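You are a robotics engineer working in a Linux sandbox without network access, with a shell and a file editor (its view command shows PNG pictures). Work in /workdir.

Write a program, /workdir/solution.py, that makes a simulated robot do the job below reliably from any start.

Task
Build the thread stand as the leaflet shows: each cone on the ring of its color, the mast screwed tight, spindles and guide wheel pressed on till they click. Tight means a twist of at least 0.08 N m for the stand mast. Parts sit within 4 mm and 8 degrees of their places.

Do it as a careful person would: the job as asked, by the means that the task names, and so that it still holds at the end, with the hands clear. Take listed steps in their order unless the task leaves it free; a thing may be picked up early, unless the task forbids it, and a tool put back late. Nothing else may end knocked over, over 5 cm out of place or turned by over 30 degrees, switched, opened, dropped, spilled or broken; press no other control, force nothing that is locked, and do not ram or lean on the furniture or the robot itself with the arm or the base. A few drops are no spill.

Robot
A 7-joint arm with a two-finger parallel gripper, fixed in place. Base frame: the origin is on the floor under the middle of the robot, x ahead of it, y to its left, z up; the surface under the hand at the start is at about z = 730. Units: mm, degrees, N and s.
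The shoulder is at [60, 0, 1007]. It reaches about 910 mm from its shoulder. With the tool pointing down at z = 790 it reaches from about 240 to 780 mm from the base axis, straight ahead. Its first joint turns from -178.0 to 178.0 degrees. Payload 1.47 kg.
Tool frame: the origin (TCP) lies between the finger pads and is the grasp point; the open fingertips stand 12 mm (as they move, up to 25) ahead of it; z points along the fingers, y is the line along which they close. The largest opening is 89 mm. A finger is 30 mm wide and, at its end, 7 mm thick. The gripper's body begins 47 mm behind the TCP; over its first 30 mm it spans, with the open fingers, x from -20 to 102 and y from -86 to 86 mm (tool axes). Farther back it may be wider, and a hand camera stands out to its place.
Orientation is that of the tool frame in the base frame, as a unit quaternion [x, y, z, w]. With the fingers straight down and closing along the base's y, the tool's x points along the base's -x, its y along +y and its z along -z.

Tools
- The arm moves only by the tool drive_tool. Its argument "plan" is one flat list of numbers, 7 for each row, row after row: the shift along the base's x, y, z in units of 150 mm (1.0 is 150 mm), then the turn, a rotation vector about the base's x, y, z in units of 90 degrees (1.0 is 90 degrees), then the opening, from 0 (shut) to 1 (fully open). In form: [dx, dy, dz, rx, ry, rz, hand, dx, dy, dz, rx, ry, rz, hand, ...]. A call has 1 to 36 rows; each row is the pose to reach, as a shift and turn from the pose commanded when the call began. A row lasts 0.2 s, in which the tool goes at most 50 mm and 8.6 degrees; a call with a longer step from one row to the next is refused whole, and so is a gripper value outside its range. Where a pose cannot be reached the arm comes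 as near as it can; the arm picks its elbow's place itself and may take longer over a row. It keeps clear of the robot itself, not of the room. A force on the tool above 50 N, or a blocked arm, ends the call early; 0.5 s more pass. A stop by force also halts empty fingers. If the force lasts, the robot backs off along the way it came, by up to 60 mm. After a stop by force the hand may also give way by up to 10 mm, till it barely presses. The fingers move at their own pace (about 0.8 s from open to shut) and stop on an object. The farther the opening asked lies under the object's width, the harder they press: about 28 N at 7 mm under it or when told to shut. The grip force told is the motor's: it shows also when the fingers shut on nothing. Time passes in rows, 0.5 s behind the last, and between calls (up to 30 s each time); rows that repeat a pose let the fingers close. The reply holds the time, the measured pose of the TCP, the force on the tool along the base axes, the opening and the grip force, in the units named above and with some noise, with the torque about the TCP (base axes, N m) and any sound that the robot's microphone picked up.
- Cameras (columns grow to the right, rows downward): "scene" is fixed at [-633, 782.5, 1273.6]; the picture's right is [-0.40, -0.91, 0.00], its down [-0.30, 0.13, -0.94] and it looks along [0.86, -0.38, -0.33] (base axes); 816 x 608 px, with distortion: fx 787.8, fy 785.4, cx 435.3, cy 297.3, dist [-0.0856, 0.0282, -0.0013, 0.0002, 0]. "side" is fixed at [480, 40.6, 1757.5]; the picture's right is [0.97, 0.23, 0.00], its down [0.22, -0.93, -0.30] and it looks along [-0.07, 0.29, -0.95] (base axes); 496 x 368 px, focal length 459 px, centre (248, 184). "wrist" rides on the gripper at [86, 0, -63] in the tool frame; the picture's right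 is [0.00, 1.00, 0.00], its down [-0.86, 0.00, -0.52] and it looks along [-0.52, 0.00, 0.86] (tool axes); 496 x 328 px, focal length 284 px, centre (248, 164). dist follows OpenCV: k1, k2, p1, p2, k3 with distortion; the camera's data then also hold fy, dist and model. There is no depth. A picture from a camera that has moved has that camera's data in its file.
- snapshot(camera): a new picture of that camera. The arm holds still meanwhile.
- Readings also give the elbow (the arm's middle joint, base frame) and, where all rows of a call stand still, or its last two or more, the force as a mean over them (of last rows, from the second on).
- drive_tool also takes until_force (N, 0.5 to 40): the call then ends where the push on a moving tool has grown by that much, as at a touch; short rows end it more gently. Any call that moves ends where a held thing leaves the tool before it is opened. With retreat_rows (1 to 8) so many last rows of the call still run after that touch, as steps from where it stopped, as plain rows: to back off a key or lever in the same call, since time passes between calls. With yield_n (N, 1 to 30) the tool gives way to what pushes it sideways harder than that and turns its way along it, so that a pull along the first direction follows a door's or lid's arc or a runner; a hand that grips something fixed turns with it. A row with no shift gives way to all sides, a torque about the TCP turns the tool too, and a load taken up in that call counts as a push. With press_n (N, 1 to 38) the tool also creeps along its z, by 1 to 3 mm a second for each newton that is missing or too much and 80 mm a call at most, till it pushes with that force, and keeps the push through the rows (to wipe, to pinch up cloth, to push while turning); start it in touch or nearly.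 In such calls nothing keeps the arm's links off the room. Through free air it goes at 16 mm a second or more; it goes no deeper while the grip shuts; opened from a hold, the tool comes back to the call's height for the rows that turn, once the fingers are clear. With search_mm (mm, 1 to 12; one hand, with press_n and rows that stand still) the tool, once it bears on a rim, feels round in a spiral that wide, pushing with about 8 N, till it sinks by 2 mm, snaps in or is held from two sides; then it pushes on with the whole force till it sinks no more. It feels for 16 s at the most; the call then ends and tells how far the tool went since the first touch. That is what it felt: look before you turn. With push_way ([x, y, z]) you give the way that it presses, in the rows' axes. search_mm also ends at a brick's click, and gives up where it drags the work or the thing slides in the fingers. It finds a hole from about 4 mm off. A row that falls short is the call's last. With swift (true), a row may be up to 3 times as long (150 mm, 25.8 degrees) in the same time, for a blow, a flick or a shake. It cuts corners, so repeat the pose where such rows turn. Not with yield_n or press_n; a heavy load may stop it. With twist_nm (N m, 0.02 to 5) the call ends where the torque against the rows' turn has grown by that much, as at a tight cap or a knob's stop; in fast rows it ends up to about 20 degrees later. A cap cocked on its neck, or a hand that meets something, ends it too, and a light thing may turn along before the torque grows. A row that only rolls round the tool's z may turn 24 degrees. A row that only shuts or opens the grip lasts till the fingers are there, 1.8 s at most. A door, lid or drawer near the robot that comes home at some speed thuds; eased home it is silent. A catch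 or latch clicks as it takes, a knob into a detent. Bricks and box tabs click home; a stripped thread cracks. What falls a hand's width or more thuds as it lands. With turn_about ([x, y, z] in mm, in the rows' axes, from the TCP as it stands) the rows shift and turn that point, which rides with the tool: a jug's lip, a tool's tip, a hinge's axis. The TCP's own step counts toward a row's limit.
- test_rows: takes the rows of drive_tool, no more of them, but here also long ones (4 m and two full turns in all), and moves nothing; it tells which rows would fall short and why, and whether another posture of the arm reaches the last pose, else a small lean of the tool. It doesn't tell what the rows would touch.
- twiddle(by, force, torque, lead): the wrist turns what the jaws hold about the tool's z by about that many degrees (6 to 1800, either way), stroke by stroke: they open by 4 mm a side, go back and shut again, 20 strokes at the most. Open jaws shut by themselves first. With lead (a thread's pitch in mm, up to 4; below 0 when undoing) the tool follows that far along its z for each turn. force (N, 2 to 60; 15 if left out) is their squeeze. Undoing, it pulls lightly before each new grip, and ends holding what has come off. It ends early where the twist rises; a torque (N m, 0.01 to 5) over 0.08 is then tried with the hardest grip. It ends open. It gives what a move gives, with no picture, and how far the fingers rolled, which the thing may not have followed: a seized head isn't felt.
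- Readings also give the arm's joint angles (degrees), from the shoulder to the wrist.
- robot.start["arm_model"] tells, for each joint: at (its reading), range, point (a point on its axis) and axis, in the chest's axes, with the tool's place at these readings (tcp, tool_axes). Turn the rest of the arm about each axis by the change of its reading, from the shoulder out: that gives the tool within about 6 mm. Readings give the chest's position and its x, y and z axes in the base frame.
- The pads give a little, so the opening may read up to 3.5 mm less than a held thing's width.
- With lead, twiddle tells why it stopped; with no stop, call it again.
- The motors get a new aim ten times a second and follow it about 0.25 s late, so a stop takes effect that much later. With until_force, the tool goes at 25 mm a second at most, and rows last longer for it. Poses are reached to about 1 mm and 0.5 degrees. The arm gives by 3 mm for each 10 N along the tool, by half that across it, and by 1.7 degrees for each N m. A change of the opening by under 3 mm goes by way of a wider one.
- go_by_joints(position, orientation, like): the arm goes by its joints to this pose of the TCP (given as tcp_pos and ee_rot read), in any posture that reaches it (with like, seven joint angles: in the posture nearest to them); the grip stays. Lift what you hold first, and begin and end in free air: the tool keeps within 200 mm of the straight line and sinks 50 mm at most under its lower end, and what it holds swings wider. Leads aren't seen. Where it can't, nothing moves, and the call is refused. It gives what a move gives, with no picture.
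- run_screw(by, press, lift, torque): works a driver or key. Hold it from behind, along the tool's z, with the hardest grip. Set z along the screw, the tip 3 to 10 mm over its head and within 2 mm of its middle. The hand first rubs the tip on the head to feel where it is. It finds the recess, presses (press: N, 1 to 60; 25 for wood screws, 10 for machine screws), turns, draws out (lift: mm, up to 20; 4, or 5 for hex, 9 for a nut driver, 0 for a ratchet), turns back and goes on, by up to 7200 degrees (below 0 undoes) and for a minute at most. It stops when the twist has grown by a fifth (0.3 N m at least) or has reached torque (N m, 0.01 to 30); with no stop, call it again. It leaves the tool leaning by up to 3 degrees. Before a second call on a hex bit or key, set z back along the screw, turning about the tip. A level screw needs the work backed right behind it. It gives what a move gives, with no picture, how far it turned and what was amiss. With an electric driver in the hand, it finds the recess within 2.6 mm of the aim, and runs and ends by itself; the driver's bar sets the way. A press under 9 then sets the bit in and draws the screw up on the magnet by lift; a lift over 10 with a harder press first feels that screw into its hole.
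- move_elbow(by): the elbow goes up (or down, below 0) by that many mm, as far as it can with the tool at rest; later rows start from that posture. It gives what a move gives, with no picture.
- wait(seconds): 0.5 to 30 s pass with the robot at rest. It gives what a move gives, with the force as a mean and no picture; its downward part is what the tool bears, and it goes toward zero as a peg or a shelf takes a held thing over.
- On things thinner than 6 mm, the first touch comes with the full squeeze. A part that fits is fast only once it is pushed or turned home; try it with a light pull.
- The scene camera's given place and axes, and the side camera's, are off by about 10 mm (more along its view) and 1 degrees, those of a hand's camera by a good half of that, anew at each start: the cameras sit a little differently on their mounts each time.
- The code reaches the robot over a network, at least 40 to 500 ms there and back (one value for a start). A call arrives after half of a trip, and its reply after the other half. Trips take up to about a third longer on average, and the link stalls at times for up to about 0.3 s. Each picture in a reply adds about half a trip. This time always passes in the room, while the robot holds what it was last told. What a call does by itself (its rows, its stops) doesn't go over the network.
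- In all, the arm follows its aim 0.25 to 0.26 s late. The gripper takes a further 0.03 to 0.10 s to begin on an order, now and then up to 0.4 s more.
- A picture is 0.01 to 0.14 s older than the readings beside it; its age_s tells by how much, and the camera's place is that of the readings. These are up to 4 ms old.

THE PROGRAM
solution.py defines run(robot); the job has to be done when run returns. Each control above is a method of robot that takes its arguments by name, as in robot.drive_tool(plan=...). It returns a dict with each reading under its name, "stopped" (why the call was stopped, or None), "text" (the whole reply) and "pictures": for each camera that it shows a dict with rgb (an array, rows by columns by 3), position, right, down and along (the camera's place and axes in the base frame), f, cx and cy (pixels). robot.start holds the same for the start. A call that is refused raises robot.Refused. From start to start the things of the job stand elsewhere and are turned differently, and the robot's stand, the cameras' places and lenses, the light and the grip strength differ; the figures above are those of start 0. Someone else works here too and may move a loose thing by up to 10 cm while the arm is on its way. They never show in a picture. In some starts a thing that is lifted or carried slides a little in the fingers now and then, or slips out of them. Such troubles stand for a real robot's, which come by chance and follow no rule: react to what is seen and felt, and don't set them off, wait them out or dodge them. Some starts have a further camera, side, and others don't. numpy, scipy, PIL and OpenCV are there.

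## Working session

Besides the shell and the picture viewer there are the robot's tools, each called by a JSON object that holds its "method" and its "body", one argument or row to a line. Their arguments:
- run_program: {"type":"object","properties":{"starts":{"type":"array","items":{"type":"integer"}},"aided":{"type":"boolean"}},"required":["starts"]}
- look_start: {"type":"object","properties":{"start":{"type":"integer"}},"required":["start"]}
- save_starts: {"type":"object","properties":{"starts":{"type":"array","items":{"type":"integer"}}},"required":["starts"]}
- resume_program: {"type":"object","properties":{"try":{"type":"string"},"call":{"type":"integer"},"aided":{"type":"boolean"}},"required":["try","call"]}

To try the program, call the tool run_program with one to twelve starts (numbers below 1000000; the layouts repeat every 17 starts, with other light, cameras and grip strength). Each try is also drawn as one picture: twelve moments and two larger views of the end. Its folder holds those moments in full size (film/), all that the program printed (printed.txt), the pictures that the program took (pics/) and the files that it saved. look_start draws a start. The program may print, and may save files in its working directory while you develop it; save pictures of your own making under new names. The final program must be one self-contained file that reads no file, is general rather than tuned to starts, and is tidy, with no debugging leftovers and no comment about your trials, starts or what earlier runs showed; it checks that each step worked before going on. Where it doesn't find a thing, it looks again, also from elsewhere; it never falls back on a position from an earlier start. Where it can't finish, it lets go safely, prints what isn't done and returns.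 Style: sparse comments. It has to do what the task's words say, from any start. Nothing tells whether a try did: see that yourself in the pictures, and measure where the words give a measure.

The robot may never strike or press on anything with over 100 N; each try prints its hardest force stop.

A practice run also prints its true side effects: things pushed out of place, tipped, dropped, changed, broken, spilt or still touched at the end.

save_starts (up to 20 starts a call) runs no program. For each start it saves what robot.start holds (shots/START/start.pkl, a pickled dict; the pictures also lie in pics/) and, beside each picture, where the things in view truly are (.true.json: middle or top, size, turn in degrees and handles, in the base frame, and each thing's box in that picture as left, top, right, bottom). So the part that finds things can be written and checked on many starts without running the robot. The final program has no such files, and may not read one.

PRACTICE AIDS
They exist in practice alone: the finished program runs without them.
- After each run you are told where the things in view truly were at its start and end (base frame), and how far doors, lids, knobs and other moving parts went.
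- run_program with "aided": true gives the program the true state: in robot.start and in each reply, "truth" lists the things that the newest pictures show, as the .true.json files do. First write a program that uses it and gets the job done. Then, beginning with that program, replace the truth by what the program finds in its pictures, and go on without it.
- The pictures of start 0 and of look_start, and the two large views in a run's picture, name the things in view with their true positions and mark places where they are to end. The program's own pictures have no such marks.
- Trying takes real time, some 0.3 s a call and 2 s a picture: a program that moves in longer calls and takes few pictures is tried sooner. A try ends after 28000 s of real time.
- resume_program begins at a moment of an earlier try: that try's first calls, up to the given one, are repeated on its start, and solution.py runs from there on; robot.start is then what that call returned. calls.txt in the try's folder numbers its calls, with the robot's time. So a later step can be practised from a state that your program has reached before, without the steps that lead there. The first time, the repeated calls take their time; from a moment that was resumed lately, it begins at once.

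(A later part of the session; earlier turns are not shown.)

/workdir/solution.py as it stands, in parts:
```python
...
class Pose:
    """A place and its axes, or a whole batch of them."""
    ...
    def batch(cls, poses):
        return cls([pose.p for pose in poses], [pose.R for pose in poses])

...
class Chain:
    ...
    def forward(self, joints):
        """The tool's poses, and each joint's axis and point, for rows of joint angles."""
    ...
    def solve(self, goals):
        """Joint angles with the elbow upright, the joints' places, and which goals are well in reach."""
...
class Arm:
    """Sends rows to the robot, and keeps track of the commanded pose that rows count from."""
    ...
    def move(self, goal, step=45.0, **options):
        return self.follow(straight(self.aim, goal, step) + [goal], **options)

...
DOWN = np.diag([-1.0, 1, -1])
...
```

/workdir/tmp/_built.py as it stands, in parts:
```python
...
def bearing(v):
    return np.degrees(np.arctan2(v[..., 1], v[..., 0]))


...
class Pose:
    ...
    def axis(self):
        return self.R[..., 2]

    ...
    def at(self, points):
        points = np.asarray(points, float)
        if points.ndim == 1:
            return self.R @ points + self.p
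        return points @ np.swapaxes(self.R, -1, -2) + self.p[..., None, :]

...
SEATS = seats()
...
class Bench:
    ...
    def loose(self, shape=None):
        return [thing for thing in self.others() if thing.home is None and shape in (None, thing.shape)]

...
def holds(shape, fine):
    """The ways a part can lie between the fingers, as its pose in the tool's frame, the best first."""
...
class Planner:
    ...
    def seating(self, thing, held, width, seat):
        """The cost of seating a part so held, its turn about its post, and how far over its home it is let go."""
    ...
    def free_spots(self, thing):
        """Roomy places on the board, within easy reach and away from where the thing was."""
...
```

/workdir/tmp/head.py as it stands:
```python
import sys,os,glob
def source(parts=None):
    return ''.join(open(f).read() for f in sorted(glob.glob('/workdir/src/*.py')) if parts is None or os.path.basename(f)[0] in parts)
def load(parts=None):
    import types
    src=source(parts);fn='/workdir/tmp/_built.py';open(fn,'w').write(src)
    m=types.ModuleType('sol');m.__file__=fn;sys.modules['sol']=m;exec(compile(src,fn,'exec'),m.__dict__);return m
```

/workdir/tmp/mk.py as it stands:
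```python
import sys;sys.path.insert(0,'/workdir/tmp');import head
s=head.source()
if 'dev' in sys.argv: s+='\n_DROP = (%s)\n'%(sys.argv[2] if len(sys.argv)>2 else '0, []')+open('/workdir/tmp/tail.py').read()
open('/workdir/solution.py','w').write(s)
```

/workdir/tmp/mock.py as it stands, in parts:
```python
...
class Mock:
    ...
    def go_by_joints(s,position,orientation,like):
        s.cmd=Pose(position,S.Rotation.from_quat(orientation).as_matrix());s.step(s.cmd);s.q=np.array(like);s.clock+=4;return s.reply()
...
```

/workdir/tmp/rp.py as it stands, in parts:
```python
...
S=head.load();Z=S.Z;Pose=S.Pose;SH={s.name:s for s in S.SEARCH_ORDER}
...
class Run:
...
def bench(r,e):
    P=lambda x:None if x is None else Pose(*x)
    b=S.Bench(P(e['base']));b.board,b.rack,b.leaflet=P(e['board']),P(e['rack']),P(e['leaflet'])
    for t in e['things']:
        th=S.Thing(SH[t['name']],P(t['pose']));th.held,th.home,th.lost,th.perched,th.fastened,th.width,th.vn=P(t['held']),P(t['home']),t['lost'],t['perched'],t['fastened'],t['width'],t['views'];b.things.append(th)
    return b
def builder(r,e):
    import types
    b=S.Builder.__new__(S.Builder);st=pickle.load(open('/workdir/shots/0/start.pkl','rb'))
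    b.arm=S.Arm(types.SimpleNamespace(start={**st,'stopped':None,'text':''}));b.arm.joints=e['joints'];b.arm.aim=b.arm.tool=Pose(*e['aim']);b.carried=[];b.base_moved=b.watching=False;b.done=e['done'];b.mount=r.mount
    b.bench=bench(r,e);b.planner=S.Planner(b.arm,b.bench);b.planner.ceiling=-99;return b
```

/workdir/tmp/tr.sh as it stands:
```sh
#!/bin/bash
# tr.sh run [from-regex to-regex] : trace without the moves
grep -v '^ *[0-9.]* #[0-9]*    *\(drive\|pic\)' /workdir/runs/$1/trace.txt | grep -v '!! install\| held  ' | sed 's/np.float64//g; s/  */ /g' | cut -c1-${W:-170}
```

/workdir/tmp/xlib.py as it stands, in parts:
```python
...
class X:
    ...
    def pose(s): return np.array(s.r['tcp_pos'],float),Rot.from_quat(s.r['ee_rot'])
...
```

```bash
cd /workdir; n=$(grep -n "REFUSED" runs/020_start53/trace.txt | head -1 | cut -d: -f1); sed -n "$((n-25)),$((n+15))p" runs/020_start53/trace.txt | cut -c1-230
```

```text
 283.4 #149 picked spindle cost 18.8 width 9.4 gap 9.6 tool tilt 16 [98.2 0.0 51.7] lean -75.1
 283.4 #152 DROPPED spindle row 6 of 28 [302.6, 411.1, 871.9] 0.0
 289.5 #153    drive 2  set_opening<check_grip<travel<deliver [302.6, 411.1, 871.9] F [0.1, 0.6, 0.9] gap 28.1 J3 -3 J7 14  
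 291.1 #154    drive 4  follow<move<rise<install [302.8, 411.7, 942.8] F [-0.3, 0.7, 0.0] gap 28.1 J3 -1 J7 9  
 291.1 #154 installed False
 291.1 #154 ==== install 2 spindle
 291.1 #154 LOST spindle [355.9 503.4 840.9] tilt 86.4@-117
 294.6 #156    drive 11  follow<travel<look<seek [379.1, 472.5, 993.2] F [0.3, -0.2, -0.4] gap 0.0 J3 -5 J7 -59  
 294.6 #157   pic 36 picture<look<seek<catch_up
 298.6 #159    drive 11  follow<travel<look<seek [274.9, 441.0, 987.4] F [-0.2, -0.4, -0.3] gap 0.0 J3 -1 J7 0  
 298.6 #160   pic 37 picture<look<seek<catch_up
 303.1 #162    drive 13  follow<travel<look<seek [324.2, 387.4, 993.6] F [1.1, 0.4, -0.2] gap 0.0 J3 0 J7 56  
 303.1 #163   pic 38 picture<look<seek<catch_up
 303.1 #163 identify ['spindle'] {} True [('spindle', '[356.8 495.4 748.3] tilt 91.0@-125', np.float32(0.67))]
 311.7 #165    drive 16  follow<travel<fetch<install [263.8, 362.5, 829.4] F [-0.2, -0.3, 0.1] gap 26.7 J3 68 J7 26  
 311.7 #166   pic 39 picture<inspect<fetch<install
 311.7 #166 inspected spindle [356.8 495.4 748.3] tilt 91.0@-125 mid [318.5 441.  747.1]
 317.3 #168    drive 7  follow<travel<pick<fetch [285.1, 394.5, 794.9] F [-0.7, -0.2, 0.3] gap 26.7 J3 127 J7 42  
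 319.7 #169    drive 5 {'until_force': 5} follow<lower<pick<fetch [286.7, 394.4, 766.4] F [0.3, 0.6, -0.3] gap 26.7 J3 132 J7 45  
 320.7 #170    drive 1  follow<align<pick<fetch [286.6, 394.3, 766.3] F [0.2, 0.2, -0.4] gap 26.7 J3 132 J7 45  
 321.7 #171    drive 1  follow<align<pick<fetch [286.4, 394.1, 764.8] F [1.3, 0.0, -0.2] gap 26.7 J3 131 J7 44  
 323.1 #172    drive 2  set_opening<pick<fetch<install [286.2, 394.3, 764.8] F [-0.3, -0.2, -0.6] gap 10.1 J3 131 J7 44  
 324.9 #173    drive 5  follow<move<rise<pick [286.3, 393.7, 794.9] F [0.1, -0.1, -0.2] gap 10.1 J3 127 J7 43  
 324.9 #173 picked spindle cost 15.2 width 9.4 gap 10.1 tool tilt 31 [97.1 -0.0 77.8] lean -59.9
 327.7 #174    drive 9  follow<move<rise<rise_to [286.0, 393.5, 1031.1] F [-0.1, -0.6, 0.2] gap 10.1 J3 129 J7 45  
 327.7 #174   REFUSED go_by_joints it found no way there; nothing moved
 330.0 #175    drive 6  follow<move<rise<persist [286.1, 394.1, 1091.3] F [0.2, -0.6, 0.6] gap 10.1 J3 134 J7 41  
 330.0 #175 ==== install 2 spindle
 330.0 #175   REFUSED go_by_joints it found no way there; nothing moved
 330.0 #175 ==== install 2 spindle
 330.0 #175   REFUSED go_by_joints it found no way there; nothing moved
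 330.0 #175 ==== install 2 spindle
 330.0 #175   REFUSED go_by_joints it found no way there; nothing moved
 330.0 #175 ==== install 2 spindle
 330.0 #175   REFUSED go_by_joints it found no way there; nothing moved
 330.0 #175 ==== install 2 spindle
 330.0 #175   REFUSED go_by_joints it found no way there; nothing moved
 330.0 #175 ==== install 2 spindle
 330.0 #175   REFUSED go_by_joints it found no way there; nothing moved
 330.0 #175 ==== install 2 spindle
 330.0 #175   REFUSED go_by_joints it found no way there; nothing moved
```

```bash
cd /workdir; ls runs/020_start53; sed -n 170,178p runs/020_start53/calls.txt | cut -c1-400; cat tmp/rp.py | head -80
```

```text
calls.txt
events.pkl
film
film.png
pics
printed.txt
solution.py
trace.txt
170 320.7 s drive_tool
171 321.7 s drive_tool
172 323.1 s drive_tool
173 324.9 s drive_tool
174 327.7 s drive_tool
175 330.0 s drive_tool
176 349.9 s drive_tool
177 351.3 s drive_tool
178 352.9 s drive_tool
import sys;sys.path.insert(0,'/workdir/tmp')
import head,json,glob,re,cv2,numpy as np,pickle,os
np.set_printoptions(precision=1,suppress=True,linewidth=200)
S=head.load();Z=S.Z;Pose=S.Pose;SH={s.name:s for s in S.SEARCH_ORDER}
def pic(f):
    d=json.load(open(f.replace('.png','.json')));d['rgb']=cv2.imread(f)[...,::-1].copy()
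    for a,b in(('f','fx'),('f','focal')):
        if a not in d and b in d: d[a]=d[b]
    return d
class Run:
    def __init__(s,name):
        s.dir='/workdir/runs/'+name;s.files=sorted(glob.glob(s.dir+'/pics/*_wrist.png'),key=lambda f:int(os.path.basename(f).split('_')[0]))
        s.trace=open(s.dir+'/trace.txt').read().split('\n');s.gap={};gap=89;s.tcp={};last=None
        for l in s.trace:
            if m:=re.search(r' gap ([\d.]+) J3',l): gap=float(m.group(1))
            if m:=re.search(r'\[([-\d.]+), ([-\d.]+), ([-\d.]+)\] F',l): last=np.array(m.groups(),float)
            if m:=re.search(r'  pic (\d+) ',l): s.gap[int(m.group(1))]=gap;s.tcp[int(m.group(1))]=last
        s.ev=pickle.load(open(s.dir+'/events.pkl','rb')) if os.path.exists(s.dir+'/events.pkl') else None
        if s.ev: s.stated=Pose(*s.ev['stated']);s.mount=Pose(*s.ev['mount']);s.white=s.ev['white'];return
        st=pickle.load(open('/workdir/shots/%d/start.pkl'%(int(name.split('start')[1])%17),'rb'))
        s.stated=Pose(st['tcp_pos'],S.Chain(st).tool.R).inverse()@S.camera_pose(st['pictures']['wrist'])
        l=[l for l in s.trace if 'calibrated' in l][-1];a,b=[np.array(x.split(),float) for x in re.findall(r'\[([^\]]*)\]',l)[:2]]
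        s.mount=Pose(s.stated.at(a),S.turn(b)@s.stated.R);s.white=1.
    def view(s,n,mount=None):
        p=pic(s.files[n]);hand=Pose(s.tcp[n],S.camera_pose(p).R@s.stated.R.T);v=S.View(p,hand@(mount or s.mount),s.white,hand,s.gap.get(n,89));v.n=n;return v
def draw(view,items,scale=2,crop=None):
    im=cv2.resize(np.clip(view.rgb,0,255).astype(np.uint8),None,fx=scale,fy=scale,interpolation=cv2.INTER_CUBIC)[...,::-1].copy()
    for shape,pose,col in items:
        for q in view.project(shape.outline(pose,view.camera.p)[0]): cv2.circle(im,tuple(np.round(((q+.5)*scale-.5)*16).astype(int)),16,col,-1,cv2.LINE_AA,4)
    if crop is not None:
        c=((view.project(crop[0])+.5)*scale).astype(int);r=crop[1]*scale;im=cv2.copyMakeBorder(im,r,r,r,r,cv2.BORDER_CONSTANT);c=c.clip(0,np.array(im.shape[1::-1])-2*r);im=im[c[1]:c[1]+2*r,c[0]:c[0]+2*r]
    return im
def held(x,z,lean): return Pose([x,0,z],S.frame(np.array([np.sin(np.radians(lean)),0,-np.cos(np.radians(lean))])))

def bench(r,e):
    P=lambda x:None if x is None else Pose(*x)
    b=S.Bench(P(e['base']));b.board,b.rack,b.leaflet=P(e['board']),P(e['rack']),P(e['leaflet'])
    for t in e['things']:
        th=S.Thing(SH[t['name']],P(t['pose']));th.held,th.home,th.lost,th.perched,th.fastened,th.width,th.vn=P(t['held']),P(t['home']),t['lost'],t['perched'],t['fastened'],t['width'],t['views'];b.things.append(th)
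    return b
def builder(r,e):
    import types
    b=S.Builder.__new__(S.Builder);st=pickle.load(open('/workdir/shots/0/start.pkl','rb'))
    b.arm=S.Arm(types.SimpleNamespace(start={**st,'stopped':None,'text':''}));b.arm.joints=e['joints'];b.arm.aim=b.arm.tool=Pose(*e['aim']);b.carried=[];b.base_moved=b.watching=False;b.done=e['done'];b.mount=r.mount
    b.bench=bench(r,e);b.planner=S.Planner(b.arm,b.bench);b.planner.ceiling=-99;return b
```

```bash
cd /workdir; cat > tmp/exp_tail.py <<'EOF'

def run(robot):
    import pickle
    s=robot.start
    print({k:v for k,v in s.items() if k not in('pictures','arm_model','text')})
    print('arm_model' in s)
    def show(tag,r): print(tag,r['tcp_pos'],r['joint angles'],r['elbow'],r['stopped'],r['text'][:200].replace('\n',' | '))
    st=dict(s)
    arm=Arm(robot)
    j=arm.chain.solve(Pose.batch([arm.aim]))
    print('solve',j[0].round(1),j[2],j[1][0,3].round())
    q=Rotation.from_matrix(arm.aim.R).as_quat().tolist()
    try: show('like',robot.go_by_joints(position=arm.aim.p.tolist(),orientation=q,like=j[0][0].tolist()))
    except robot.Refused as e: print('refused',e)
    try: show('elbow up',robot.move_elbow(by=100))
    except robot.Refused as e: print('refused',e)
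    try: show('nolike',robot.go_by_joints(position=arm.aim.p.tolist(),orientation=q))
    except robot.Refused as e: print('refused',e)
    for p in ([350,350,1050],[400,300,1050]):
      g=Pose(p,DOWN)
      j=arm.chain.solve(Pose.batch([g]))
      try: show('other',robot.go_by_joints(position=p,orientation=Rotation.from_matrix(g.R).as_quat().tolist(),like=j[0][0].tolist()))
      except robot.Refused as e: print('refused',e)
EOF
python3 tmp/mk.py; cat tmp/exp_tail.py >> solution.py
```

```text
(no output)
```

{"method": "resume_program", "body": {
  "try": "020_start53",
  "call": 174
}}

```text
start 53: the program ran to its end; ended at 332 s after 5 calls; force stops 0; side effects: cones spindle0 is still touched; picture: runs/021_start53/film.png
truly, at the start (base frame, mm): felt pad middle [386.0, 771.0, 742.0], turned 110.0 degrees; cone holder middle [390.0, 548.0, 761.0], turned -154.0 degrees; gold thread cone middle [458.0, 589.0, 783.0], turned -45.0 degrees; cone retainer middle [544.0, 175.0, 748.0], turned -87.0 degrees; felt pad middle [212.0, 577.0, 746.0], turned -76.0 degrees; cone holder middle [357.0, 387.0, 761.0], turned -103.0 degrees; green thread cone middle [306.0, 541.0, 783.0], turned 128.0 degrees; cone retainer middle [494.0, 209.0, 744.0], turned 27.0 degrees; felt pad middle [248.0, 443.0, 742.0], turned 158.0 degrees; cone holder middle [440.0, 237.0, 750.0], turned 95.0 degrees; blue thread cone middle [397.0, 650.0, 783.0], turned -45.0 degrees; cone retainer middle [619.0, 195.0, 748.0], turned 90.0 degrees; cone spindle middle [607.0, 324.0, 810.0], turned -45.0 degrees; cone spindle middle [573.0, 290.0, 810.0], turned -45.0 degrees; cone spindle middle [539.0, 256.0, 810.0], turned -45.0 degrees; stand mast middle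 [668.0, 385.0, 836.0], turned -45.0 degrees
truly, at the end (base frame, mm): felt pad middle [386.0, 771.0, 742.0], turned 110.0 degrees; cone holder middle [390.0, 548.0, 761.0], turned -154.0 degrees; gold thread cone middle [458.0, 589.0, 783.0], turned -45.0 degrees; cone retainer middle [544.0, 175.0, 748.0], turned -87.0 degrees; felt pad middle [212.0, 577.0, 746.0], turned -76.0 degrees; cone holder middle [357.0, 387.0, 761.0], turned -103.0 degrees; green thread cone middle [306.0, 541.0, 783.0], turned 128.0 degrees; cone retainer middle [494.0, 209.0, 744.0], turned 27.0 degrees; felt pad middle [248.0, 443.0, 742.0], turned 158.0 degrees; cone holder middle [440.0, 237.0, 750.0], turned 95.0 degrees; blue thread cone middle [397.0, 650.0, 783.0], turned -45.0 degrees; cone retainer middle [619.0, 195.0, 748.0], turned 90.0 degrees; cone spindle middle [319.0, 440.0, 1013.0], turned 150.0 degrees; cone spindle middle [528.0, 386.0, 815.0], turned -44.0 degrees; cone spindle middle [554.0, 483.0, 815.0], turned -59.0 degrees; stand mast middle [668.0, 385.0, 836.0], turned -45.0 degrees
{'stopped': None, 'clock': 327.7, 'tcp_pos': [286.1, 393.4, 1030.9], 'ee_rot': [0.856, 0.443, 0.237, -0.122], 'contact_force': [-0.2, 0.2, -0.1], 'torque': [0.02, 0.0, 0.02], 'finger_gap': 9.9, 'grasp_force': 25.1, 'joint angles': [-59.1, 41.6, 129.6, 138.6, -54.5, 49.6, 45.0], 'elbow': [179.7, -126.2, 1246.2], "joints allow a turn about the tool's z of": [160.0, -230.0], 'chest position': [-0.0, -0.2, 1007.0], 'chest axes': [[1.0, 0.0, 0.0], [0.0, 1.0, 0.0], [0.0, 0.0, 1.0]]}
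True
solve [[ 61.  -25.1   0.  142.8  -6.3  31.7  10.7]] [ True] [  23.  -67. 1295.]
refused it found no way there; nothing moved
elbow up [286.1, 393.6, 1030.4] [-109.1, 25.3, 170.6, 142.5, -14.0, 32.4, 16.4] [43.5, -79.0, 1293.6] None clock: 329.8 | tcp_pos: [286.1, 393.6, 1030.4] | ee_rot: [0.856, 0.443, 0.237, -0.122] | contact_force: [0.0, 0.6, -0.4] | torque: [-0.02, -0.02, 0.0] | finger_gap: 9.9 | grasp_force: 24.2 | joint angles: [-109.1, 
nolike [286.0, 393.3, 1030.8] [-93.5, 27.3, 156.2, 141.8, -26.0, 34.9, 25.1] [77.4, -93.9, 1284.4] None clock: 331.2 | tcp_pos: [286.0, 393.3, 1030.8] | ee_rot: [0.856, 0.443, 0.237, -0.122] | contact_force: [-0.1, -0.1, -0.3] | torque: [-0.01, 0.0, -0.02] | finger_gap: 9.9 | grasp_force: 24.9 | joint angles: [-93.5,
refused it found no way there; nothing moved
refused it found no way there; nothing moved
```

```bash
cd /workdir; cat > tmp/exp_tail.py <<'EOF'

def run(robot):
    def show(tag,r): print(tag,r['tcp_pos'],r['joint angles'],r['elbow'],r['stopped'])
    arm=Arm(robot)
    print(arm.chain.limits.tolist())
    for j4 in (70,80,90,100,110):
        print(j4, arm.chain.forward(np.array([[0,0,0,j4,0,180-j4,0.]]))[0].p.round())
    j=arm.chain.solve(Pose.batch([arm.aim]))[0]
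    j[0,1:6]=0,0,90,0,90
    g=arm.chain.forward(j)[0][0]
    arm.opening=0
    print(arm.move(g), arm.tool.p, arm.joints)
    j=arm.chain.solve(Pose.batch([arm.aim]))[0]
    print('solve',j[0].round(1))
    q=Rotation.from_matrix(arm.aim.R).as_quat().tolist()
    try: show('like',robot.go_by_joints(position=arm.aim.p.tolist(),orientation=q,like=j[0].tolist()))
    except robot.Refused as e: print('refused',e)
EOF
python3 tmp/mk.py; cat tmp/exp_tail.py >> solution.py
```

```text
(no output)
```

{"method": "resume_program", "body": {
  "try": "020_start53",
  "call": 174
}}

```text
start 53: the program ran to its end; ended at 333 s after 2 calls; force stops 0; side effects: cones spindle0 is still touched; picture: runs/022_start53/film.png
truly, at the start (base frame, mm): felt pad middle [386.0, 771.0, 742.0], turned 110.0 degrees; cone holder middle [390.0, 548.0, 761.0], turned -154.0 degrees; gold thread cone middle [458.0, 589.0, 783.0], turned -45.0 degrees; cone retainer middle [544.0, 175.0, 748.0], turned -87.0 degrees; felt pad middle [212.0, 577.0, 746.0], turned -76.0 degrees; cone holder middle [357.0, 387.0, 761.0], turned -103.0 degrees; green thread cone middle [306.0, 541.0, 783.0], turned 128.0 degrees; cone retainer middle [494.0, 209.0, 744.0], turned 27.0 degrees; felt pad middle [248.0, 443.0, 742.0], turned 158.0 degrees; cone holder middle [440.0, 237.0, 750.0], turned 95.0 degrees; blue thread cone middle [397.0, 650.0, 783.0], turned -45.0 degrees; cone retainer middle [619.0, 195.0, 748.0], turned 90.0 degrees; cone spindle middle [607.0, 324.0, 810.0], turned -45.0 degrees; cone spindle middle [573.0, 290.0, 810.0], turned -45.0 degrees; cone spindle middle [539.0, 256.0, 810.0], turned -45.0 degrees; stand mast middle [668.0, 385.0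, 836.0], turned -45.0 degrees
truly, at the end (base frame, mm): felt pad middle [386.0, 771.0, 742.0], turned 110.0 degrees; cone holder middle [390.0, 548.0, 761.0], turned -154.0 degrees; gold thread cone middle [458.0, 589.0, 783.0], turned -45.0 degrees; cone retainer middle [544.0, 175.0, 748.0], turned -87.0 degrees; felt pad middle [212.0, 577.0, 746.0], turned -76.0 degrees; cone holder middle [357.0, 387.0, 761.0], turned -103.0 degrees; green thread cone middle [306.0, 541.0, 783.0], turned 128.0 degrees; cone retainer middle [494.0, 209.0, 744.0], turned 27.0 degrees; felt pad middle [248.0, 443.0, 742.0], turned 158.0 degrees; cone holder middle [440.0, 237.0, 750.0], turned 95.0 degrees; blue thread cone middle [397.0, 650.0, 783.0], turned -45.0 degrees; cone retainer middle [619.0, 195.0, 748.0], turned 90.0 degrees; cone spindle middle [313.0, 444.0, 1086.0], turned 76.0 degrees; cone spindle middle [528.0, 386.0, 815.0], turned -44.0 degrees; cone spindle middle [554.0, 483.0, 815.0], turned -59.0 degrees; stand mast middle [668.0, 385.0, 836.0], turned -45.0 degrees
[[-175.0, 175.0], [-116.0, 118.0], [-175.0, 175.0], [-3.0, 181.0], [-175.0, 175.0], [-95.0, 178.0], [-175.0, 175.0]]
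70 [[ 484.   -0. 1243.]]
80 [[ 512.   -0. 1189.]]
90 [[ 531.   -0. 1131.]]
100 [[ 539.   -0. 1070.]]
110 [[ 537.   -0. 1009.]]
True [ 288.2  412.8 1131.4] [-23.7  13.6  95.5  89.7 -13.4  91.3  21.2]
solve [60.9  0.   0.  89.9  0.3 89.9 10.5]
like [287.9, 413.2, 1131.2] [-26.1, -0.9, 86.4, 90.0, 1.0, 89.8, 10.0] [82.4, 46.1, 1298.9] None
```

```bash
cd /workdir; cat > tmp/exp_tail.py <<'EOF'

def run(robot):
    def show(tag,r): print(tag,r['tcp_pos'],r['joint angles'],r['elbow'],r['stopped'])
    arm=Arm(robot)
    arm.opening=0
    j=np.array([[40,10,0,70,0,100,0.]])
    g=arm.chain.forward(j)[0][0]
    q=Rotation.from_matrix(g.R).as_quat().tolist()
    try: show('direct',robot.go_by_joints(position=g.p.tolist(),orientation=q,like=j[0].tolist()))
    except robot.Refused as e:
      print('refused',e)
      print(arm.move(g), arm.tool.p, arm.joints)
      try: show('like',robot.go_by_joints(position=g.p.tolist(),orientation=q,like=j[0].tolist()))
      except robot.Refused as e: print('refused',e)
EOF
python3 tmp/mk.py; cat tmp/exp_tail.py >> solution.py; W=200 tmp/tr.sh 020_start52 | sed -n 20,140p
```

```text
 93.7 #48 thing guide wheel [585.2 -372.7 741.0] tilt 0.0@-23 mid [ 585.2 -372.7 753. ] score 0.55
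 93.7 #48 thing retainer [547.3 -196.8 741.0] tilt 0.0@109 mid [ 547.3 -196.8 748. ] score 0.75
 93.7 #48 thing retainer [463.2 -298.7 741.0] tilt 0.0@-84 mid [ 463.2 -298.7 748. ] score 0.74
 93.7 #48 thing retainer [318.3 -70.7 730.0] tilt 0.0@-71 mid [318.3 -70.7 737. ] score 0.67
 93.7 #48 ==== install 0 spindle
 97.7 #51 inspected spindle [508.1 -200.2 744.0] tilt 0.0@166 mid [ 508.1 -200.2 810.5]
 107.9 #56 picked spindle cost 0.6 width 9.4 gap 9.8 tool tilt 0 [-0.1 0.0 122.7] lean -0.2
 107.9 #59 DROPPED spindle row 5 of 11 [552.7, -126.8, 981.0] 0.1
 114.4 #61 installed False
 114.4 #61 ==== install 0 spindle
 114.4 #61 LOST spindle [552.3 -126.7 858.3] tilt 0.2@-103
 123.7 #70 identify ['spindle'] {} False [('retainer', '[318.3 -70.7 730.0] tilt 0.0@-71', 0.67)]
 123.7 #70 identify ['spindle'] {'fallen': True} True [('spindle', '[511.5 -194.2 768.3] tilt 91.0@53', np.float32(0.56))]
 138.8 #73 inspected spindle [511.2 -194.0 768.3] tilt 91.0@53 mid [ 550.6 -140.5 767.1]
 148.5 #78 picked spindle cost 19.2 width 9.4 gap 9.9 tool tilt 0 [-111.2 -0.0 22.4] lean 90.1
 156.3 #81 measured [-111.4 -0.0 22.2] lean 90.1
 162.6 #85 measured [-111.5 -0.1 22.1] lean 90.1
 170.4 #91 measured [-111.5 -0.1 22.1] lean 90.1
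 184.7 #104 confirm True lift -0.5 lost False
 184.7 #104 installed True
 184.7 #104 ==== install 1 spindle
 191.1 #107 inspected spindle [460.1 -200.2 744.0] tilt 0.0@-138 mid [ 460.1 -200.2 810.5]
 201.2 #112 picked spindle cost 0.6 width 9.4 gap 9.9 tool tilt 0 [0.6 0.0 123.0] lean 0.0
 203.9 #115 measured [0.2 0.0 122.6] lean 0.1
 213.1 #121 confirm True lift -0.5 lost False
 213.1 #121 installed True
 213.1 #121 ==== install 2 spindle
 216.0 #124 inspected spindle [412.4 -200.3 744.0] tilt 0.0@33 mid [ 412.4 -200.3 810.5]
 225.6 #129 picked spindle cost 0.6 width 9.4 gap 10.1 tool tilt 0 [-0.1 0.0 122.8] lean 0.1
 225.6 #132 DROPPED spindle row 2 of 15 [412.9, -200.1, 977.1] 0.0
 231.4 #134 installed False
 231.4 #134 ==== install 2 spindle
 231.4 #134 LOST spindle [412.7 -199.9 854.3] tilt 0.2@-54
 245.1 #143 identify ['spindle'] {} False [('spindle', '[583.2 -49.9 747.5] tilt 0.0@0', np.float32(0.56))]
 245.1 #143 identify ['spindle'] {'fallen': True} True [('spindle', '[418.1 -192.8 764.3] tilt 91.0@-1', np.float32(0.47))]
 270.9 #146 inspected spindle [417.9 -193.0 764.3] tilt 91.0@0 mid [ 484.4 -194.1 763.1]
 280.7 #151 picked spindle cost 11.3 width 9.4 gap 10.1 tool tilt 1 [80.2 0.0 22.6] lean -90.0
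 286.9 #154 measured [80.6 -0.1 21.9] lean -90.4
 294.5 #159 SET DOWN spindle [447.8 -411.1 749.0] tilt 91.2@135
 294.5 #159 installed False
 294.5 #159 ==== install 2 spindle
 297.6 #162 inspected spindle [447.5 -411.0 748.3] tilt 91.0@135 mid [ 400.3 -364.2 747.1]
 308.3 #167 picked spindle cost 10.4 width 9.4 gap 10.0 tool tilt 0 [80.2 -0.0 21.6] lean -90.0
 310.0 #170 measured [80.5 -0.2 21.7] lean -89.9
 317.5 #175 SET DOWN spindle [447.7 -411.7 748.3] tilt 91.0@135
 317.5 #175 installed False
 317.5 #175 ==== install 2 spindle
 320.0 #178 inspected spindle [447.9 -411.9 748.3] tilt 91.0@135 mid [ 400.8 -365. 747.1]
 328.8 #183 picked spindle cost 10.3 width 9.4 gap 9.7 tool tilt 0 [79.9 0.0 22.3] lean -90.1
 330.5 #186 measured [79.9 -0.2 22.3] lean -90.0
 338.2 #191 SET DOWN spindle [447.2 -412.0 748.2] tilt 90.8@135
 338.2 #191 installed False
 338.2 #191 ==== install 2 spindle
 341.2 #194 inspected spindle [446.9 -411.6 748.3] tilt 91.0@135 mid [ 399.8 -364.7 747.1]
 350.3 #199 picked spindle cost 10.6 width 9.4 gap 10.0 tool tilt 1 [79.4 0.0 23.0] lean -89.8
 352.0 #202 measured [79.9 -0.2 23.0] lean -89.7
 359.7 #207 SET DOWN spindle [446.8 -412.5 748.3] tilt 91.0@134
 359.7 #207 installed False
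 359.7 #207 ==== install 2 spindle
 362.8 #210 inspected spindle [447.1 -412.3 748.3] tilt 91.0@134 mid [ 400.2 -365.2 747.1]
 371.7 #215 picked spindle cost 10.2 width 9.4 gap 10.0 tool tilt 0 [79.6 0.0 22.2] lean -90.1
 373.4 #218 measured [79.7 -0.2 22.1] lean -90.0
 380.9 #223 SET DOWN spindle [446.9 -411.6 748.3] tilt 91.0@134
 380.9 #223 installed False
 380.9 #223 ==== install 2 spindle
 383.8 #226 inspected spindle [447.4 -411.7 748.3] tilt 91.0@134 mid [ 400.4 -364.6 747.1]
 392.9 #231 picked spindle cost 10.2 width 9.4 gap 10.0 tool tilt 0 [80.6 -0.0 22.4] lean -90.0
 394.6 #234 measured [80.2 -0.2 22.2] lean -89.8
 402.1 #239 SET DOWN spindle [447.2 -412.1 748.4] tilt 91.0@134
 402.1 #239 installed False
 402.1 #239 ==== install 2 spindle
 405.2 #242 inspected spindle [446.6 -411.0 748.3] tilt 91.0@135 mid [ 399.6 -364. 747.1]
 414.3 #247 picked spindle cost 10.6 width 9.4 gap 9.8 tool tilt 0 [80.1 0.0 22.8] lean -90.1
 415.9 #250 measured [79.9 -0.1 21.4] lean -90.9
 423.8 #255 SET DOWN spindle [447.4 -412.3 749.3] tilt 91.4@134
 423.8 #255 installed False
 423.8 #255 ==== install 2 spindle
 428.0 #258 inspected spindle [448.2 -412.4 748.3] tilt 91.0@135 mid [ 401. -365.6 747.1]
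 438.3 #264 picked spindle cost 10.3 width 9.4 gap 9.8 tool tilt 0 [79.9 0.0 22.1] lean -90.1
 440.0 #267 measured [79.4 -0.2 21.3] lean -90.4
 447.5 #272 SET DOWN spindle [447.0 -412.8 749.0] tilt 91.4@134
 447.5 #272 installed False
 447.5 #272 ==== install 2 spindle
 450.4 #275 inspected spindle [448.4 -412.5 748.3] tilt 91.0@135 mid [ 401.3 -365.6 747.1]
 459.2 #280 picked spindle cost 9.6 width 9.4 gap 10.0 tool tilt 0 [79.4 0.0 22.2] lean -90.1
 460.9 #283 measured [79.3 -0.2 21.7] lean -90.3
 468.4 #288 SET DOWN spindle [446.8 -412.4 748.1] tilt 90.9@134
 468.4 #288 installed False
 468.4 #288 ==== install 2 spindle
 471.2 #291 inspected spindle [447.2 -411.7 748.3] tilt 91.0@135 mid [ 400.2 -364.7 747.1]
 480.0 #296 picked spindle cost 9.6 width 9.4 gap 10.2 tool tilt 0 [80.0 0.0 22.3] lean -89.7
 481.7 #299 measured [80.2 -0.3 23.4] lean -88.9
 489.2 #304 SET DOWN spindle [447.4 -412.1 748.0] tilt 90.8@135
 489.2 #304 installed False
 489.2 #304 ==== install 2 spindle
 492.3 #307 inspected spindle [447.8 -411.7 748.3] tilt 91.0@135 mid [ 400.5 -365.1 747.1]
 501.0 #312 picked spindle cost 9.6 width 9.4 gap 9.9 tool tilt 0 [79.6 -0.0 22.5] lean -89.9
 502.7 #315 measured [79.5 -0.2 22.7] lean -89.6
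 510.4 #320 SET DOWN spindle [447.3 -412.3 748.4] tilt 91.0@134
 510.4 #320 installed False
 510.4 #320 ==== install 2 spindle
 513.6 #323 inspected spindle [447.3 -412.4 748.3] tilt 91.0@135 mid [ 400.3 -365.4 747.1]
 522.5 #328 picked spindle cost 9.6 width 9.4 gap 9.8 tool tilt 0 [80.0 0.0 22.1] lean -90.0
 524.1 #331 measured [79.9 -0.2 22.2] lean -89.7
 531.5 #336 SET DOWN spindle [447.0 -412.2 748.5] tilt 91.0@135
 531.5 #336 installed False
 531.5 #336 ==== install 2 spindle
 534.4 #339 inspected spindle [447.2 -411.0 748.3] tilt 91.0@135 mid [ 400. -364.2 747.1]
 544.2 #345 picked spindle cost 9.6 width 9.4 gap 9.8 tool tilt 1 [80.0 0.0 22.1] lean -89.9
 545.9 #348 measured [80.3 -0.3 23.4] lean -89.0
 553.3 #353 SET DOWN spindle [447.0 -412.5 748.2] tilt 91.0@134
 553.3 #353 installed False
 553.3 #353 ==== install 2 spindle
 556.2 #356 inspected spindle [448.7 -410.1 748.3] tilt 91.0@135 mid [ 401.2 -363.5 747.1]
 565.7 #362 picked spindle cost 9.6 width 9.4 gap 9.8 tool tilt 0 [79.7 -0.0 22.7] lean -90.0
 567.4 #365 measured [79.9 -0.2 22.8] lean -89.8
 574.9 #370 SET DOWN spindle [446.6 -411.9 748.2] tilt 91.0@135
 574.9 #370 installed False
 574.9 #370 ==== install 2 spindle
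 577.4 #373 inspected spindle [447.5 -410.9 748.3] tilt 91.0@135 mid [ 400.3 -364.1 747.1]
 586.0 #378 picked spindle cost 9.6 width 9.4 gap 9.9 tool tilt 0 [80.2 0.0 22.1] lean -90.0
```

{"method": "resume_program", "body": {
  "try": "020_start53",
  "call": 174
}}

```text
start 53: the program ran to its end; ended at 332 s after 1 calls; force stops 0; side effects: cones spindle0 is still touched; picture: runs/023_start53/film.png
truly, at the start (base frame, mm): felt pad middle [386.0, 771.0, 742.0], turned 110.0 degrees; cone holder middle [390.0, 548.0, 761.0], turned -154.0 degrees; gold thread cone middle [458.0, 589.0, 783.0], turned -45.0 degrees; cone retainer middle [544.0, 175.0, 748.0], turned -87.0 degrees; felt pad middle [212.0, 577.0, 746.0], turned -76.0 degrees; cone holder middle [357.0, 387.0, 761.0], turned -103.0 degrees; green thread cone middle [306.0, 541.0, 783.0], turned 128.0 degrees; cone retainer middle [494.0, 209.0, 744.0], turned 27.0 degrees; felt pad middle [248.0, 443.0, 742.0], turned 158.0 degrees; cone holder middle [440.0, 237.0, 750.0], turned 95.0 degrees; blue thread cone middle [397.0, 650.0, 783.0], turned -45.0 degrees; cone retainer middle [619.0, 195.0, 748.0], turned 90.0 degrees; cone spindle middle [607.0, 324.0, 810.0], turned -45.0 degrees; cone spindle middle [573.0, 290.0, 810.0], turned -45.0 degrees; cone spindle middle [539.0, 256.0, 810.0], turned -45.0 degrees; stand mast middle [668.0, 385.0, 836.0], turned -45.0 degrees
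truly, at the end (base frame, mm): felt pad middle [386.0, 771.0, 742.0], turned 110.0 degrees; cone holder middle [390.0, 548.0, 761.0], turned -154.0 degrees; gold thread cone middle [458.0, 589.0, 783.0], turned -45.0 degrees; cone retainer middle [544.0, 175.0, 748.0], turned -87.0 degrees; felt pad middle [212.0, 577.0, 746.0], turned -76.0 degrees; cone holder middle [357.0, 387.0, 761.0], turned -103.0 degrees; green thread cone middle [306.0, 541.0, 783.0], turned 128.0 degrees; cone retainer middle [494.0, 209.0, 744.0], turned 27.0 degrees; felt pad middle [248.0, 443.0, 742.0], turned 158.0 degrees; cone holder middle [440.0, 237.0, 750.0], turned 95.0 degrees; blue thread cone middle [397.0, 650.0, 783.0], turned -45.0 degrees; cone retainer middle [619.0, 195.0, 748.0], turned 90.0 degrees; cone spindle middle [475.0, 348.0, 1131.0], turned 66.0 degrees; cone spindle middle [528.0, 386.0, 815.0], turned -44.0 degrees; cone spindle middle [554.0, 483.0, 815.0], turned -59.0 degrees; stand mast middle [668.0, 385.0, 836.0], turned -45.0 degrees
direct [444.5, 322.6, 1175.8] [38.9, 9.6, 1.4, 70.5, -0.5, 99.6, 0.3] [136.6, 63.0, 1285.8] None
```

```bash
cd /workdir/tmp; export OMP_NUM_THREADS=1 OPENBLAS_NUM_THREADS=1; cat > t34.py <<'EOF'
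from rp import *
import time
r=Run('020_start52')
e=[e for e in r.ev['list'] if e['kind']=='choose' and e['call']>160][0]
b=builder(r,e);seat=S.SEATS[e['done']];P=b.planner
th=b.bench.loose(S.SPINDLE)[0]
print(b.bench.base.p,b.bench.board.p,S.bearing(b.bench.board.R[:,0]),th.pose.p,th.pose.axis,b.bench.base.at(seat.home.p))
t=time.time()
seen={}
for h in S.holds(S.SPINDLE,False):
    lean=round(np.degrees(np.arctan2(h.pose.axis[0],-h.pose.axis[2])))
    if abs(lean)<45: continue
    c=P.seating(th,h.pose,h.width,seat)
    if np.isfinite(c[0]): seen.setdefault(lean,[]).append((round(h.cost,1),round(c[0],1),h.pose.p.round().tolist()))
for k,v in sorted(seen.items()): print(k,len(v),v[:4])
print(time.time()-t)
print(P.free_spots(th))
EOF
python3 t34.py
```

```text
[525.2 -49.9 761. ] [504.8 -49.9 741. ] -90.00486127219754 [ 447.7 -411.7  748.3] [-0.7  0.7 -0. ] [496.2   0.4 748. ]
-75 9 [(11.7, 2.4, [108.0, 0.0, 40.0]), (11.9, 2.4, [108.0, 0.0, 46.0]), (12.5, 2.4, [108.0, 0.0, 51.0]), (13.1, 2.4, [118.0, 0.0, 40.0])]
-60 22 [(6.2, 2.0, [69.0, 0.0, 51.0]), (6.4, 2.0, [69.0, 0.0, 57.0]), (7.0, 2.0, [69.0, 0.0, 62.0]), (7.5, 2.0, [48.0, 0.0, 50.0])]
-45 27 [(5.2, 1.6, [57.0, 0.0, 68.0]), (5.4, 1.6, [57.0, 0.0, 74.0]), (5.7, 1.6, [39.0, 0.0, 50.0]), (5.9, 1.6, [39.0, 0.0, 56.0])]
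45 27 [(9.7, 1.7, [-79.0, 0.0, 90.0]), (9.9, 1.7, [-79.0, 0.0, 96.0]), (10.2, 1.7, [-57.0, 0.0, 68.0]), (10.4, 1.7, [-57.0, 0.0, 74.0])]
60 27 [(10.7, 3.2, [-97.0, 0.0, 67.0]), (10.9, 3.1, [-97.0, 0.0, 73.0]), (11.2, 3.3, [-69.0, 0.0, 51.0]), (11.4, 3.3, [-69.0, 0.0, 57.0])]
75 22 [(11.7, 3.7, [-108.0, 0.0, 40.0]), (11.9, 3.7, [-108.0, 0.0, 46.0]), (12.2, 5.2, [-77.0, 0.0, 32.0]), (12.4, 5.2, [-77.0, 0.0, 38.0])]
90 9 [(12.7, 6.0, [-112.0, 0.0, 11.0]), (12.9, 6.7, [-112.0, 0.0, 17.0]), (13.5, 6.7, [-112.0, 0.0, 22.0]), (14.1, 7.9, [-102.0, 0.0, 11.0])]
9.068573474884033
[array([ 399.8, -364.9,  741. ]), array([534.8, 265.1, 741. ]), array([ 459.8, -364.9,  741. ]), array([ 399.8, -304.9,  741. ]), array([ 519.8, -304.9,  741. ]), array([519.8, 205.1, 741. ])]
```

```bash
cd /workdir; W=170 tmp/tr.sh 020_start47 | grep -n "install\b\|!!\|DROPPED\|identify\|picked\|SET DOWN" | sed -n 1,90p
```

```text
4: 63.8 #42 identify ['blue cone', 'gold cone', 'green cone', 'cone holder', 'felt pad', 'mast', 'spindle', 'guide wheel', 'retainer'] {} True [('retainer', '[295.3 217.6 7
24: 106.2 #48 ==== install 0 spindle
26: 122.2 #56 picked spindle cost 0.8 width 9.4 gap 10.0 tool tilt 0 [0.1 0.0 123.5] lean 0.1
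27: 122.2 #59 DROPPED spindle row 7 of 17 [486.0, 246.1, 1041.1] 0.0
29: 130.1 #61 ==== install 0 spindle
31: 141.8 #70 identify ['spindle'] {} False [('retainer', '[295.3 217.6 730.0] tilt 0.0@-86', 0.56)]
32: 141.8 #70 identify ['spindle'] {'fallen': True} True [('spindle', '[458.5 208.5 748.3] tilt 91.0@53', np.float32(0.47))]
34: 179.3 #81 picked spindle cost 0.9 width 9.4 gap 9.7 tool tilt 0 [-0.0 -0.0 122.8] lean 0.2
38: 204.0 #99 ==== install 1 spindle
40: 220.6 #107 picked spindle cost 0.8 width 9.4 gap 9.9 tool tilt 0 [-0.2 0.0 122.9] lean -0.1
44: 236.4 #118 ==== install 2 spindle
45: 257.9 #123 !! choose Setback the fingers can't get round the spindle
46: 259.9 #124 ==== install 2 spindle
48: 274.6 #133 identify ['spindle'] {} False [('retainer', '[295.3 217.6 730.0] tilt 0.0@-86', 0.56)]
49: 274.6 #133 identify ['spindle'] {'fallen': True} True [('spindle', '[477.4 228.9 748.3] tilt 91.0@55', np.float32(0.49))]
50: 313.1 #138 !! choose Setback the fingers can't get round the spindle
51: 315.1 #139 ==== install 2 spindle
53: 329.8 #148 identify ['spindle'] {} False [('retainer', '[295.3 217.6 730.0] tilt 0.0@-86', 0.56)]
54: 329.8 #148 identify ['spindle'] {'fallen': True} True [('spindle', '[503.9 248.9 748.3] tilt 91.0@60', np.float32(0.48))]
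55: 378.2 #154 !! choose Setback the fingers can't get round the spindle
56: 380.2 #155 ==== install 2 spindle
59: 398.2 #166 identify ['spindle'] {} False [('retainer', '[295.3 217.6 730.0] tilt 0.0@-86', 0.56)]
60: 398.2 #166 identify ['spindle'] {'fallen': True} True [('spindle', '[477.8 223.0 748.3] tilt 91.0@56', np.float32(0.48))]
61: 447.0 #172 !! choose Setback the fingers can't get round the spindle
62: 449.1 #173 ==== install 2 spindle
64: 464.4 #182 identify ['spindle'] {} False [('retainer', '[295.3 217.6 730.0] tilt 0.0@-86', 0.56)]
65: 464.4 #182 identify ['spindle'] {'fallen': True} False [('retainer', '[295.3 217.6 730.0] tilt 0.0@-86', 0.56)]
66: 555.0 #218 identify ['spindle'] {} False [('retainer', '[295.3 217.6 730.0] tilt 0.0@-86', 0.56)]
67: 555.0 #218 identify ['spindle'] {'fallen': True} True [('spindle', '[463.4 200.1 743.8] tilt 74.1@80', (0.49))]
69: 593.9 #227 picked spindle cost 18.2 width 9.4 gap 10.0 tool tilt 14 [-52.9 -0.0 36.6] lean 75.1
73: 616.3 #239 ==== install 3 felt pad
75: 633.3 #247 picked felt pad cost 3.1 width 54.0 gap 54.1 tool tilt 0 [-0.7 0.0 23.9] lean 0.0
79: 649.5 #256 ==== install 4 felt pad
81: 666.4 #265 picked felt pad cost 3.2 width 54.0 gap 53.9 tool tilt 0 [-0.2 0.0 24.8] lean 0.0
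82: 666.4 #268 DROPPED felt pad row 7 of 13 [277.9, 426.6, 936.7] 0.1
84: 675.6 #270 ==== install 4 felt pad
86: 690.1 #279 identify ['felt pad'] {} True [('felt pad', '[217.6 443.0 741.0] tilt 0.0@111', 0.74)]
88: 706.0 #287 picked felt pad cost 3.4 width 54.0 gap 53.5 tool tilt 0 [-0.4 -0.0 24.2] lean -0.1
92: 721.9 #296 ==== install 5 felt pad
94: 739.7 #305 picked felt pad cost 3.6 width 54.0 gap 54.0 tool tilt 0 [-0.2 0.0 24.4] lean -0.1
95: 739.7 #308 DROPPED felt pad row 1 of 11 [254.4, 274.7, 823.8] 0.1
97: 747.6 #310 ==== install 5 felt pad
99: 760.0 #319 identify ['felt pad'] {} True [('felt pad', '[252.1 274.2 730.0] tilt 0.0@171', 0.63)]
101: 777.9 #329 picked felt pad cost 3.7 width 54.0 gap 54.0 tool tilt 0 [-0.6 0.0 23.5] lean 0.2
105: 793.0 #338 ==== install 6 cone holder
107: 810.5 #347 picked cone holder cost 2.3 width 27.1 gap 27.8 tool tilt 0 [-0.6 -0.0 38.6] lean 0.2
111: 830.7 #359 ==== install 7 cone holder
113: 845.4 #367 picked cone holder cost 2.0 width 27.1 gap 27.2 tool tilt 0 [-0.3 -0.0 39.8] lean -0.1
114: 845.4 #370 DROPPED cone holder row 1 of 10 [409.9, 212.9, 846.2] 0.0
116: 852.7 #372 ==== install 7 cone holder
118: 865.4 #381 identify ['cone holder'] {} True [('cone holder', '[409.2 212.2 741.0] tilt 0.0@-27', 0.83)]
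120: 880.6 #389 picked cone holder cost 2.6 width 27.1 gap 27.8 tool tilt 0 [0.2 0.0 39.1] lean 0.1
124: 896.8 #398 ==== install 8 cone holder
126: 913.7 #408 picked cone holder cost 2.5 width 27.1 gap 27.5 tool tilt 0 [0.4 -0.0 38.3] lean -0.0
127: 918.7 #410 go_by 0 unwind<travel<deliver<install [409.2, 211.8, 1039.4] F [-0.4, 0.2, 0.2] gap 27.5 J3 0 J7 76 
131: 937.4 #421 ==== install 9 blue cone
133: 968.4 #429 picked blue cone cost 13.4 width 46.8 gap 47.4 tool tilt 22 [55.7 -0.0 25.5] lean -74.8
137: 993.5 #442 ==== install 10 green cone
139:1010.4 #450 picked green cone cost 1.2 width 46.3 gap 46.3 tool tilt 0 [0.5 -0.0 67.8] lean 0.1
143:1030.1 #460 ==== install 11 gold cone
145:1047.6 #470 picked gold cone cost 1.1 width 46.3 gap 46.6 tool tilt 0 [0.1 0.0 67.9] lean 0.3
149:1064.5 #479 ==== install 12 retainer
151:1079.3 #487 picked retainer cost 2.7 width 26.6 gap 26.9 tool tilt 0 [-0.7 -0.0 27.2] lean -0.1
155:1095.2 #498 ==== install 13 retainer
157:1112.6 #508 picked retainer cost 2.2 width 26.6 gap 26.7 tool tilt 0 [0.2 -0.0 27.5] lean 0.4
161:1130.0 #519 ==== install 14 retainer
163:1144.0 #527 picked retainer cost 2.7 width 26.6 gap 26.9 tool tilt 0 [0.5 0.0 27.0] lean -0.1
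164:1144.0 #530 DROPPED retainer row 3 of 16 [462.3, 82.4, 905.5] 0.0
166:1151.7 #532 ==== install 14 retainer
168:1169.0 #542 identify ['retainer'] {} True [('retainer', '[446.1 96.5 730.0] tilt 0.0@-128', 0.66)]
170:1185.9 #550 picked retainer cost 1.9 width 26.6 gap 27.0 tool tilt 0 [0.8 -0.0 27.3] lean 0.0
174:1199.4 #559 ==== install 15 mast
176:1214.9 #567 picked mast cost 0.7 width 24.4 gap 25.0 tool tilt 0 [-0.5 -0.0 176.4] lean 0.1
177:1214.9 #570 DROPPED mast row 6 of 11 [482.2, 363.6, 1034.7] 0.0
179:1223.1 #572 ==== install 15 mast
181:1237.1 #581 identify ['mast'] {} False [('retainer', '[385.9 386.2 856.0] tilt 0.0@0', 0.66)]
182:1237.1 #581 identify ['mast'] {'fallen': True} True [('mast', '[570.1 308.8 762.1] tilt 85.9@143', (0.44))]
183:1279.3 #586 !! choose Setback the fingers can't get round the mast
184:1281.3 #587 ==== install 15 mast
186:1295.2 #596 identify ['mast'] {} False [('retainer', '[385.9 386.2 856.0] tilt 0.0@0', 0.66)]
187:1295.2 #596 identify ['mast'] {'fallen': True} True [('mast', '[604.7 339.6 759.0] tilt 83.9@163', (0.44))]
188:1345.5 #602 !! choose Setback the fingers can't get round the mast
189:1347.5 #603 ==== install 15 mast
192:1369.2 #615 identify ['mast'] {} False [('retainer', '[385.9 386.2 856.0] tilt 0.0@0', 0.66)]
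193:1369.2 #615 identify ['mast'] {'fallen': True} True [('mast', '[605.0 339.5 759.9] tilt 84.6@163', (0.48))]
194:1419.2 #621 !! choose Setback the fingers can't get round the mast
195:1421.2 #622 ==== install 15 mast
197:1434.0 #631 identify ['mast'] {} False [('retainer', '[385.9 386.2 856.0] tilt 0.0@0', 0.66)]
198:1434.0 #631 identify ['mast'] {'fallen': True} True [('mast', '[604.7 339.0 759.9] tilt 84.9@163', (0.48))]
199:1483.9 #637 !! choose Setback the fingers can't get round the mast
```

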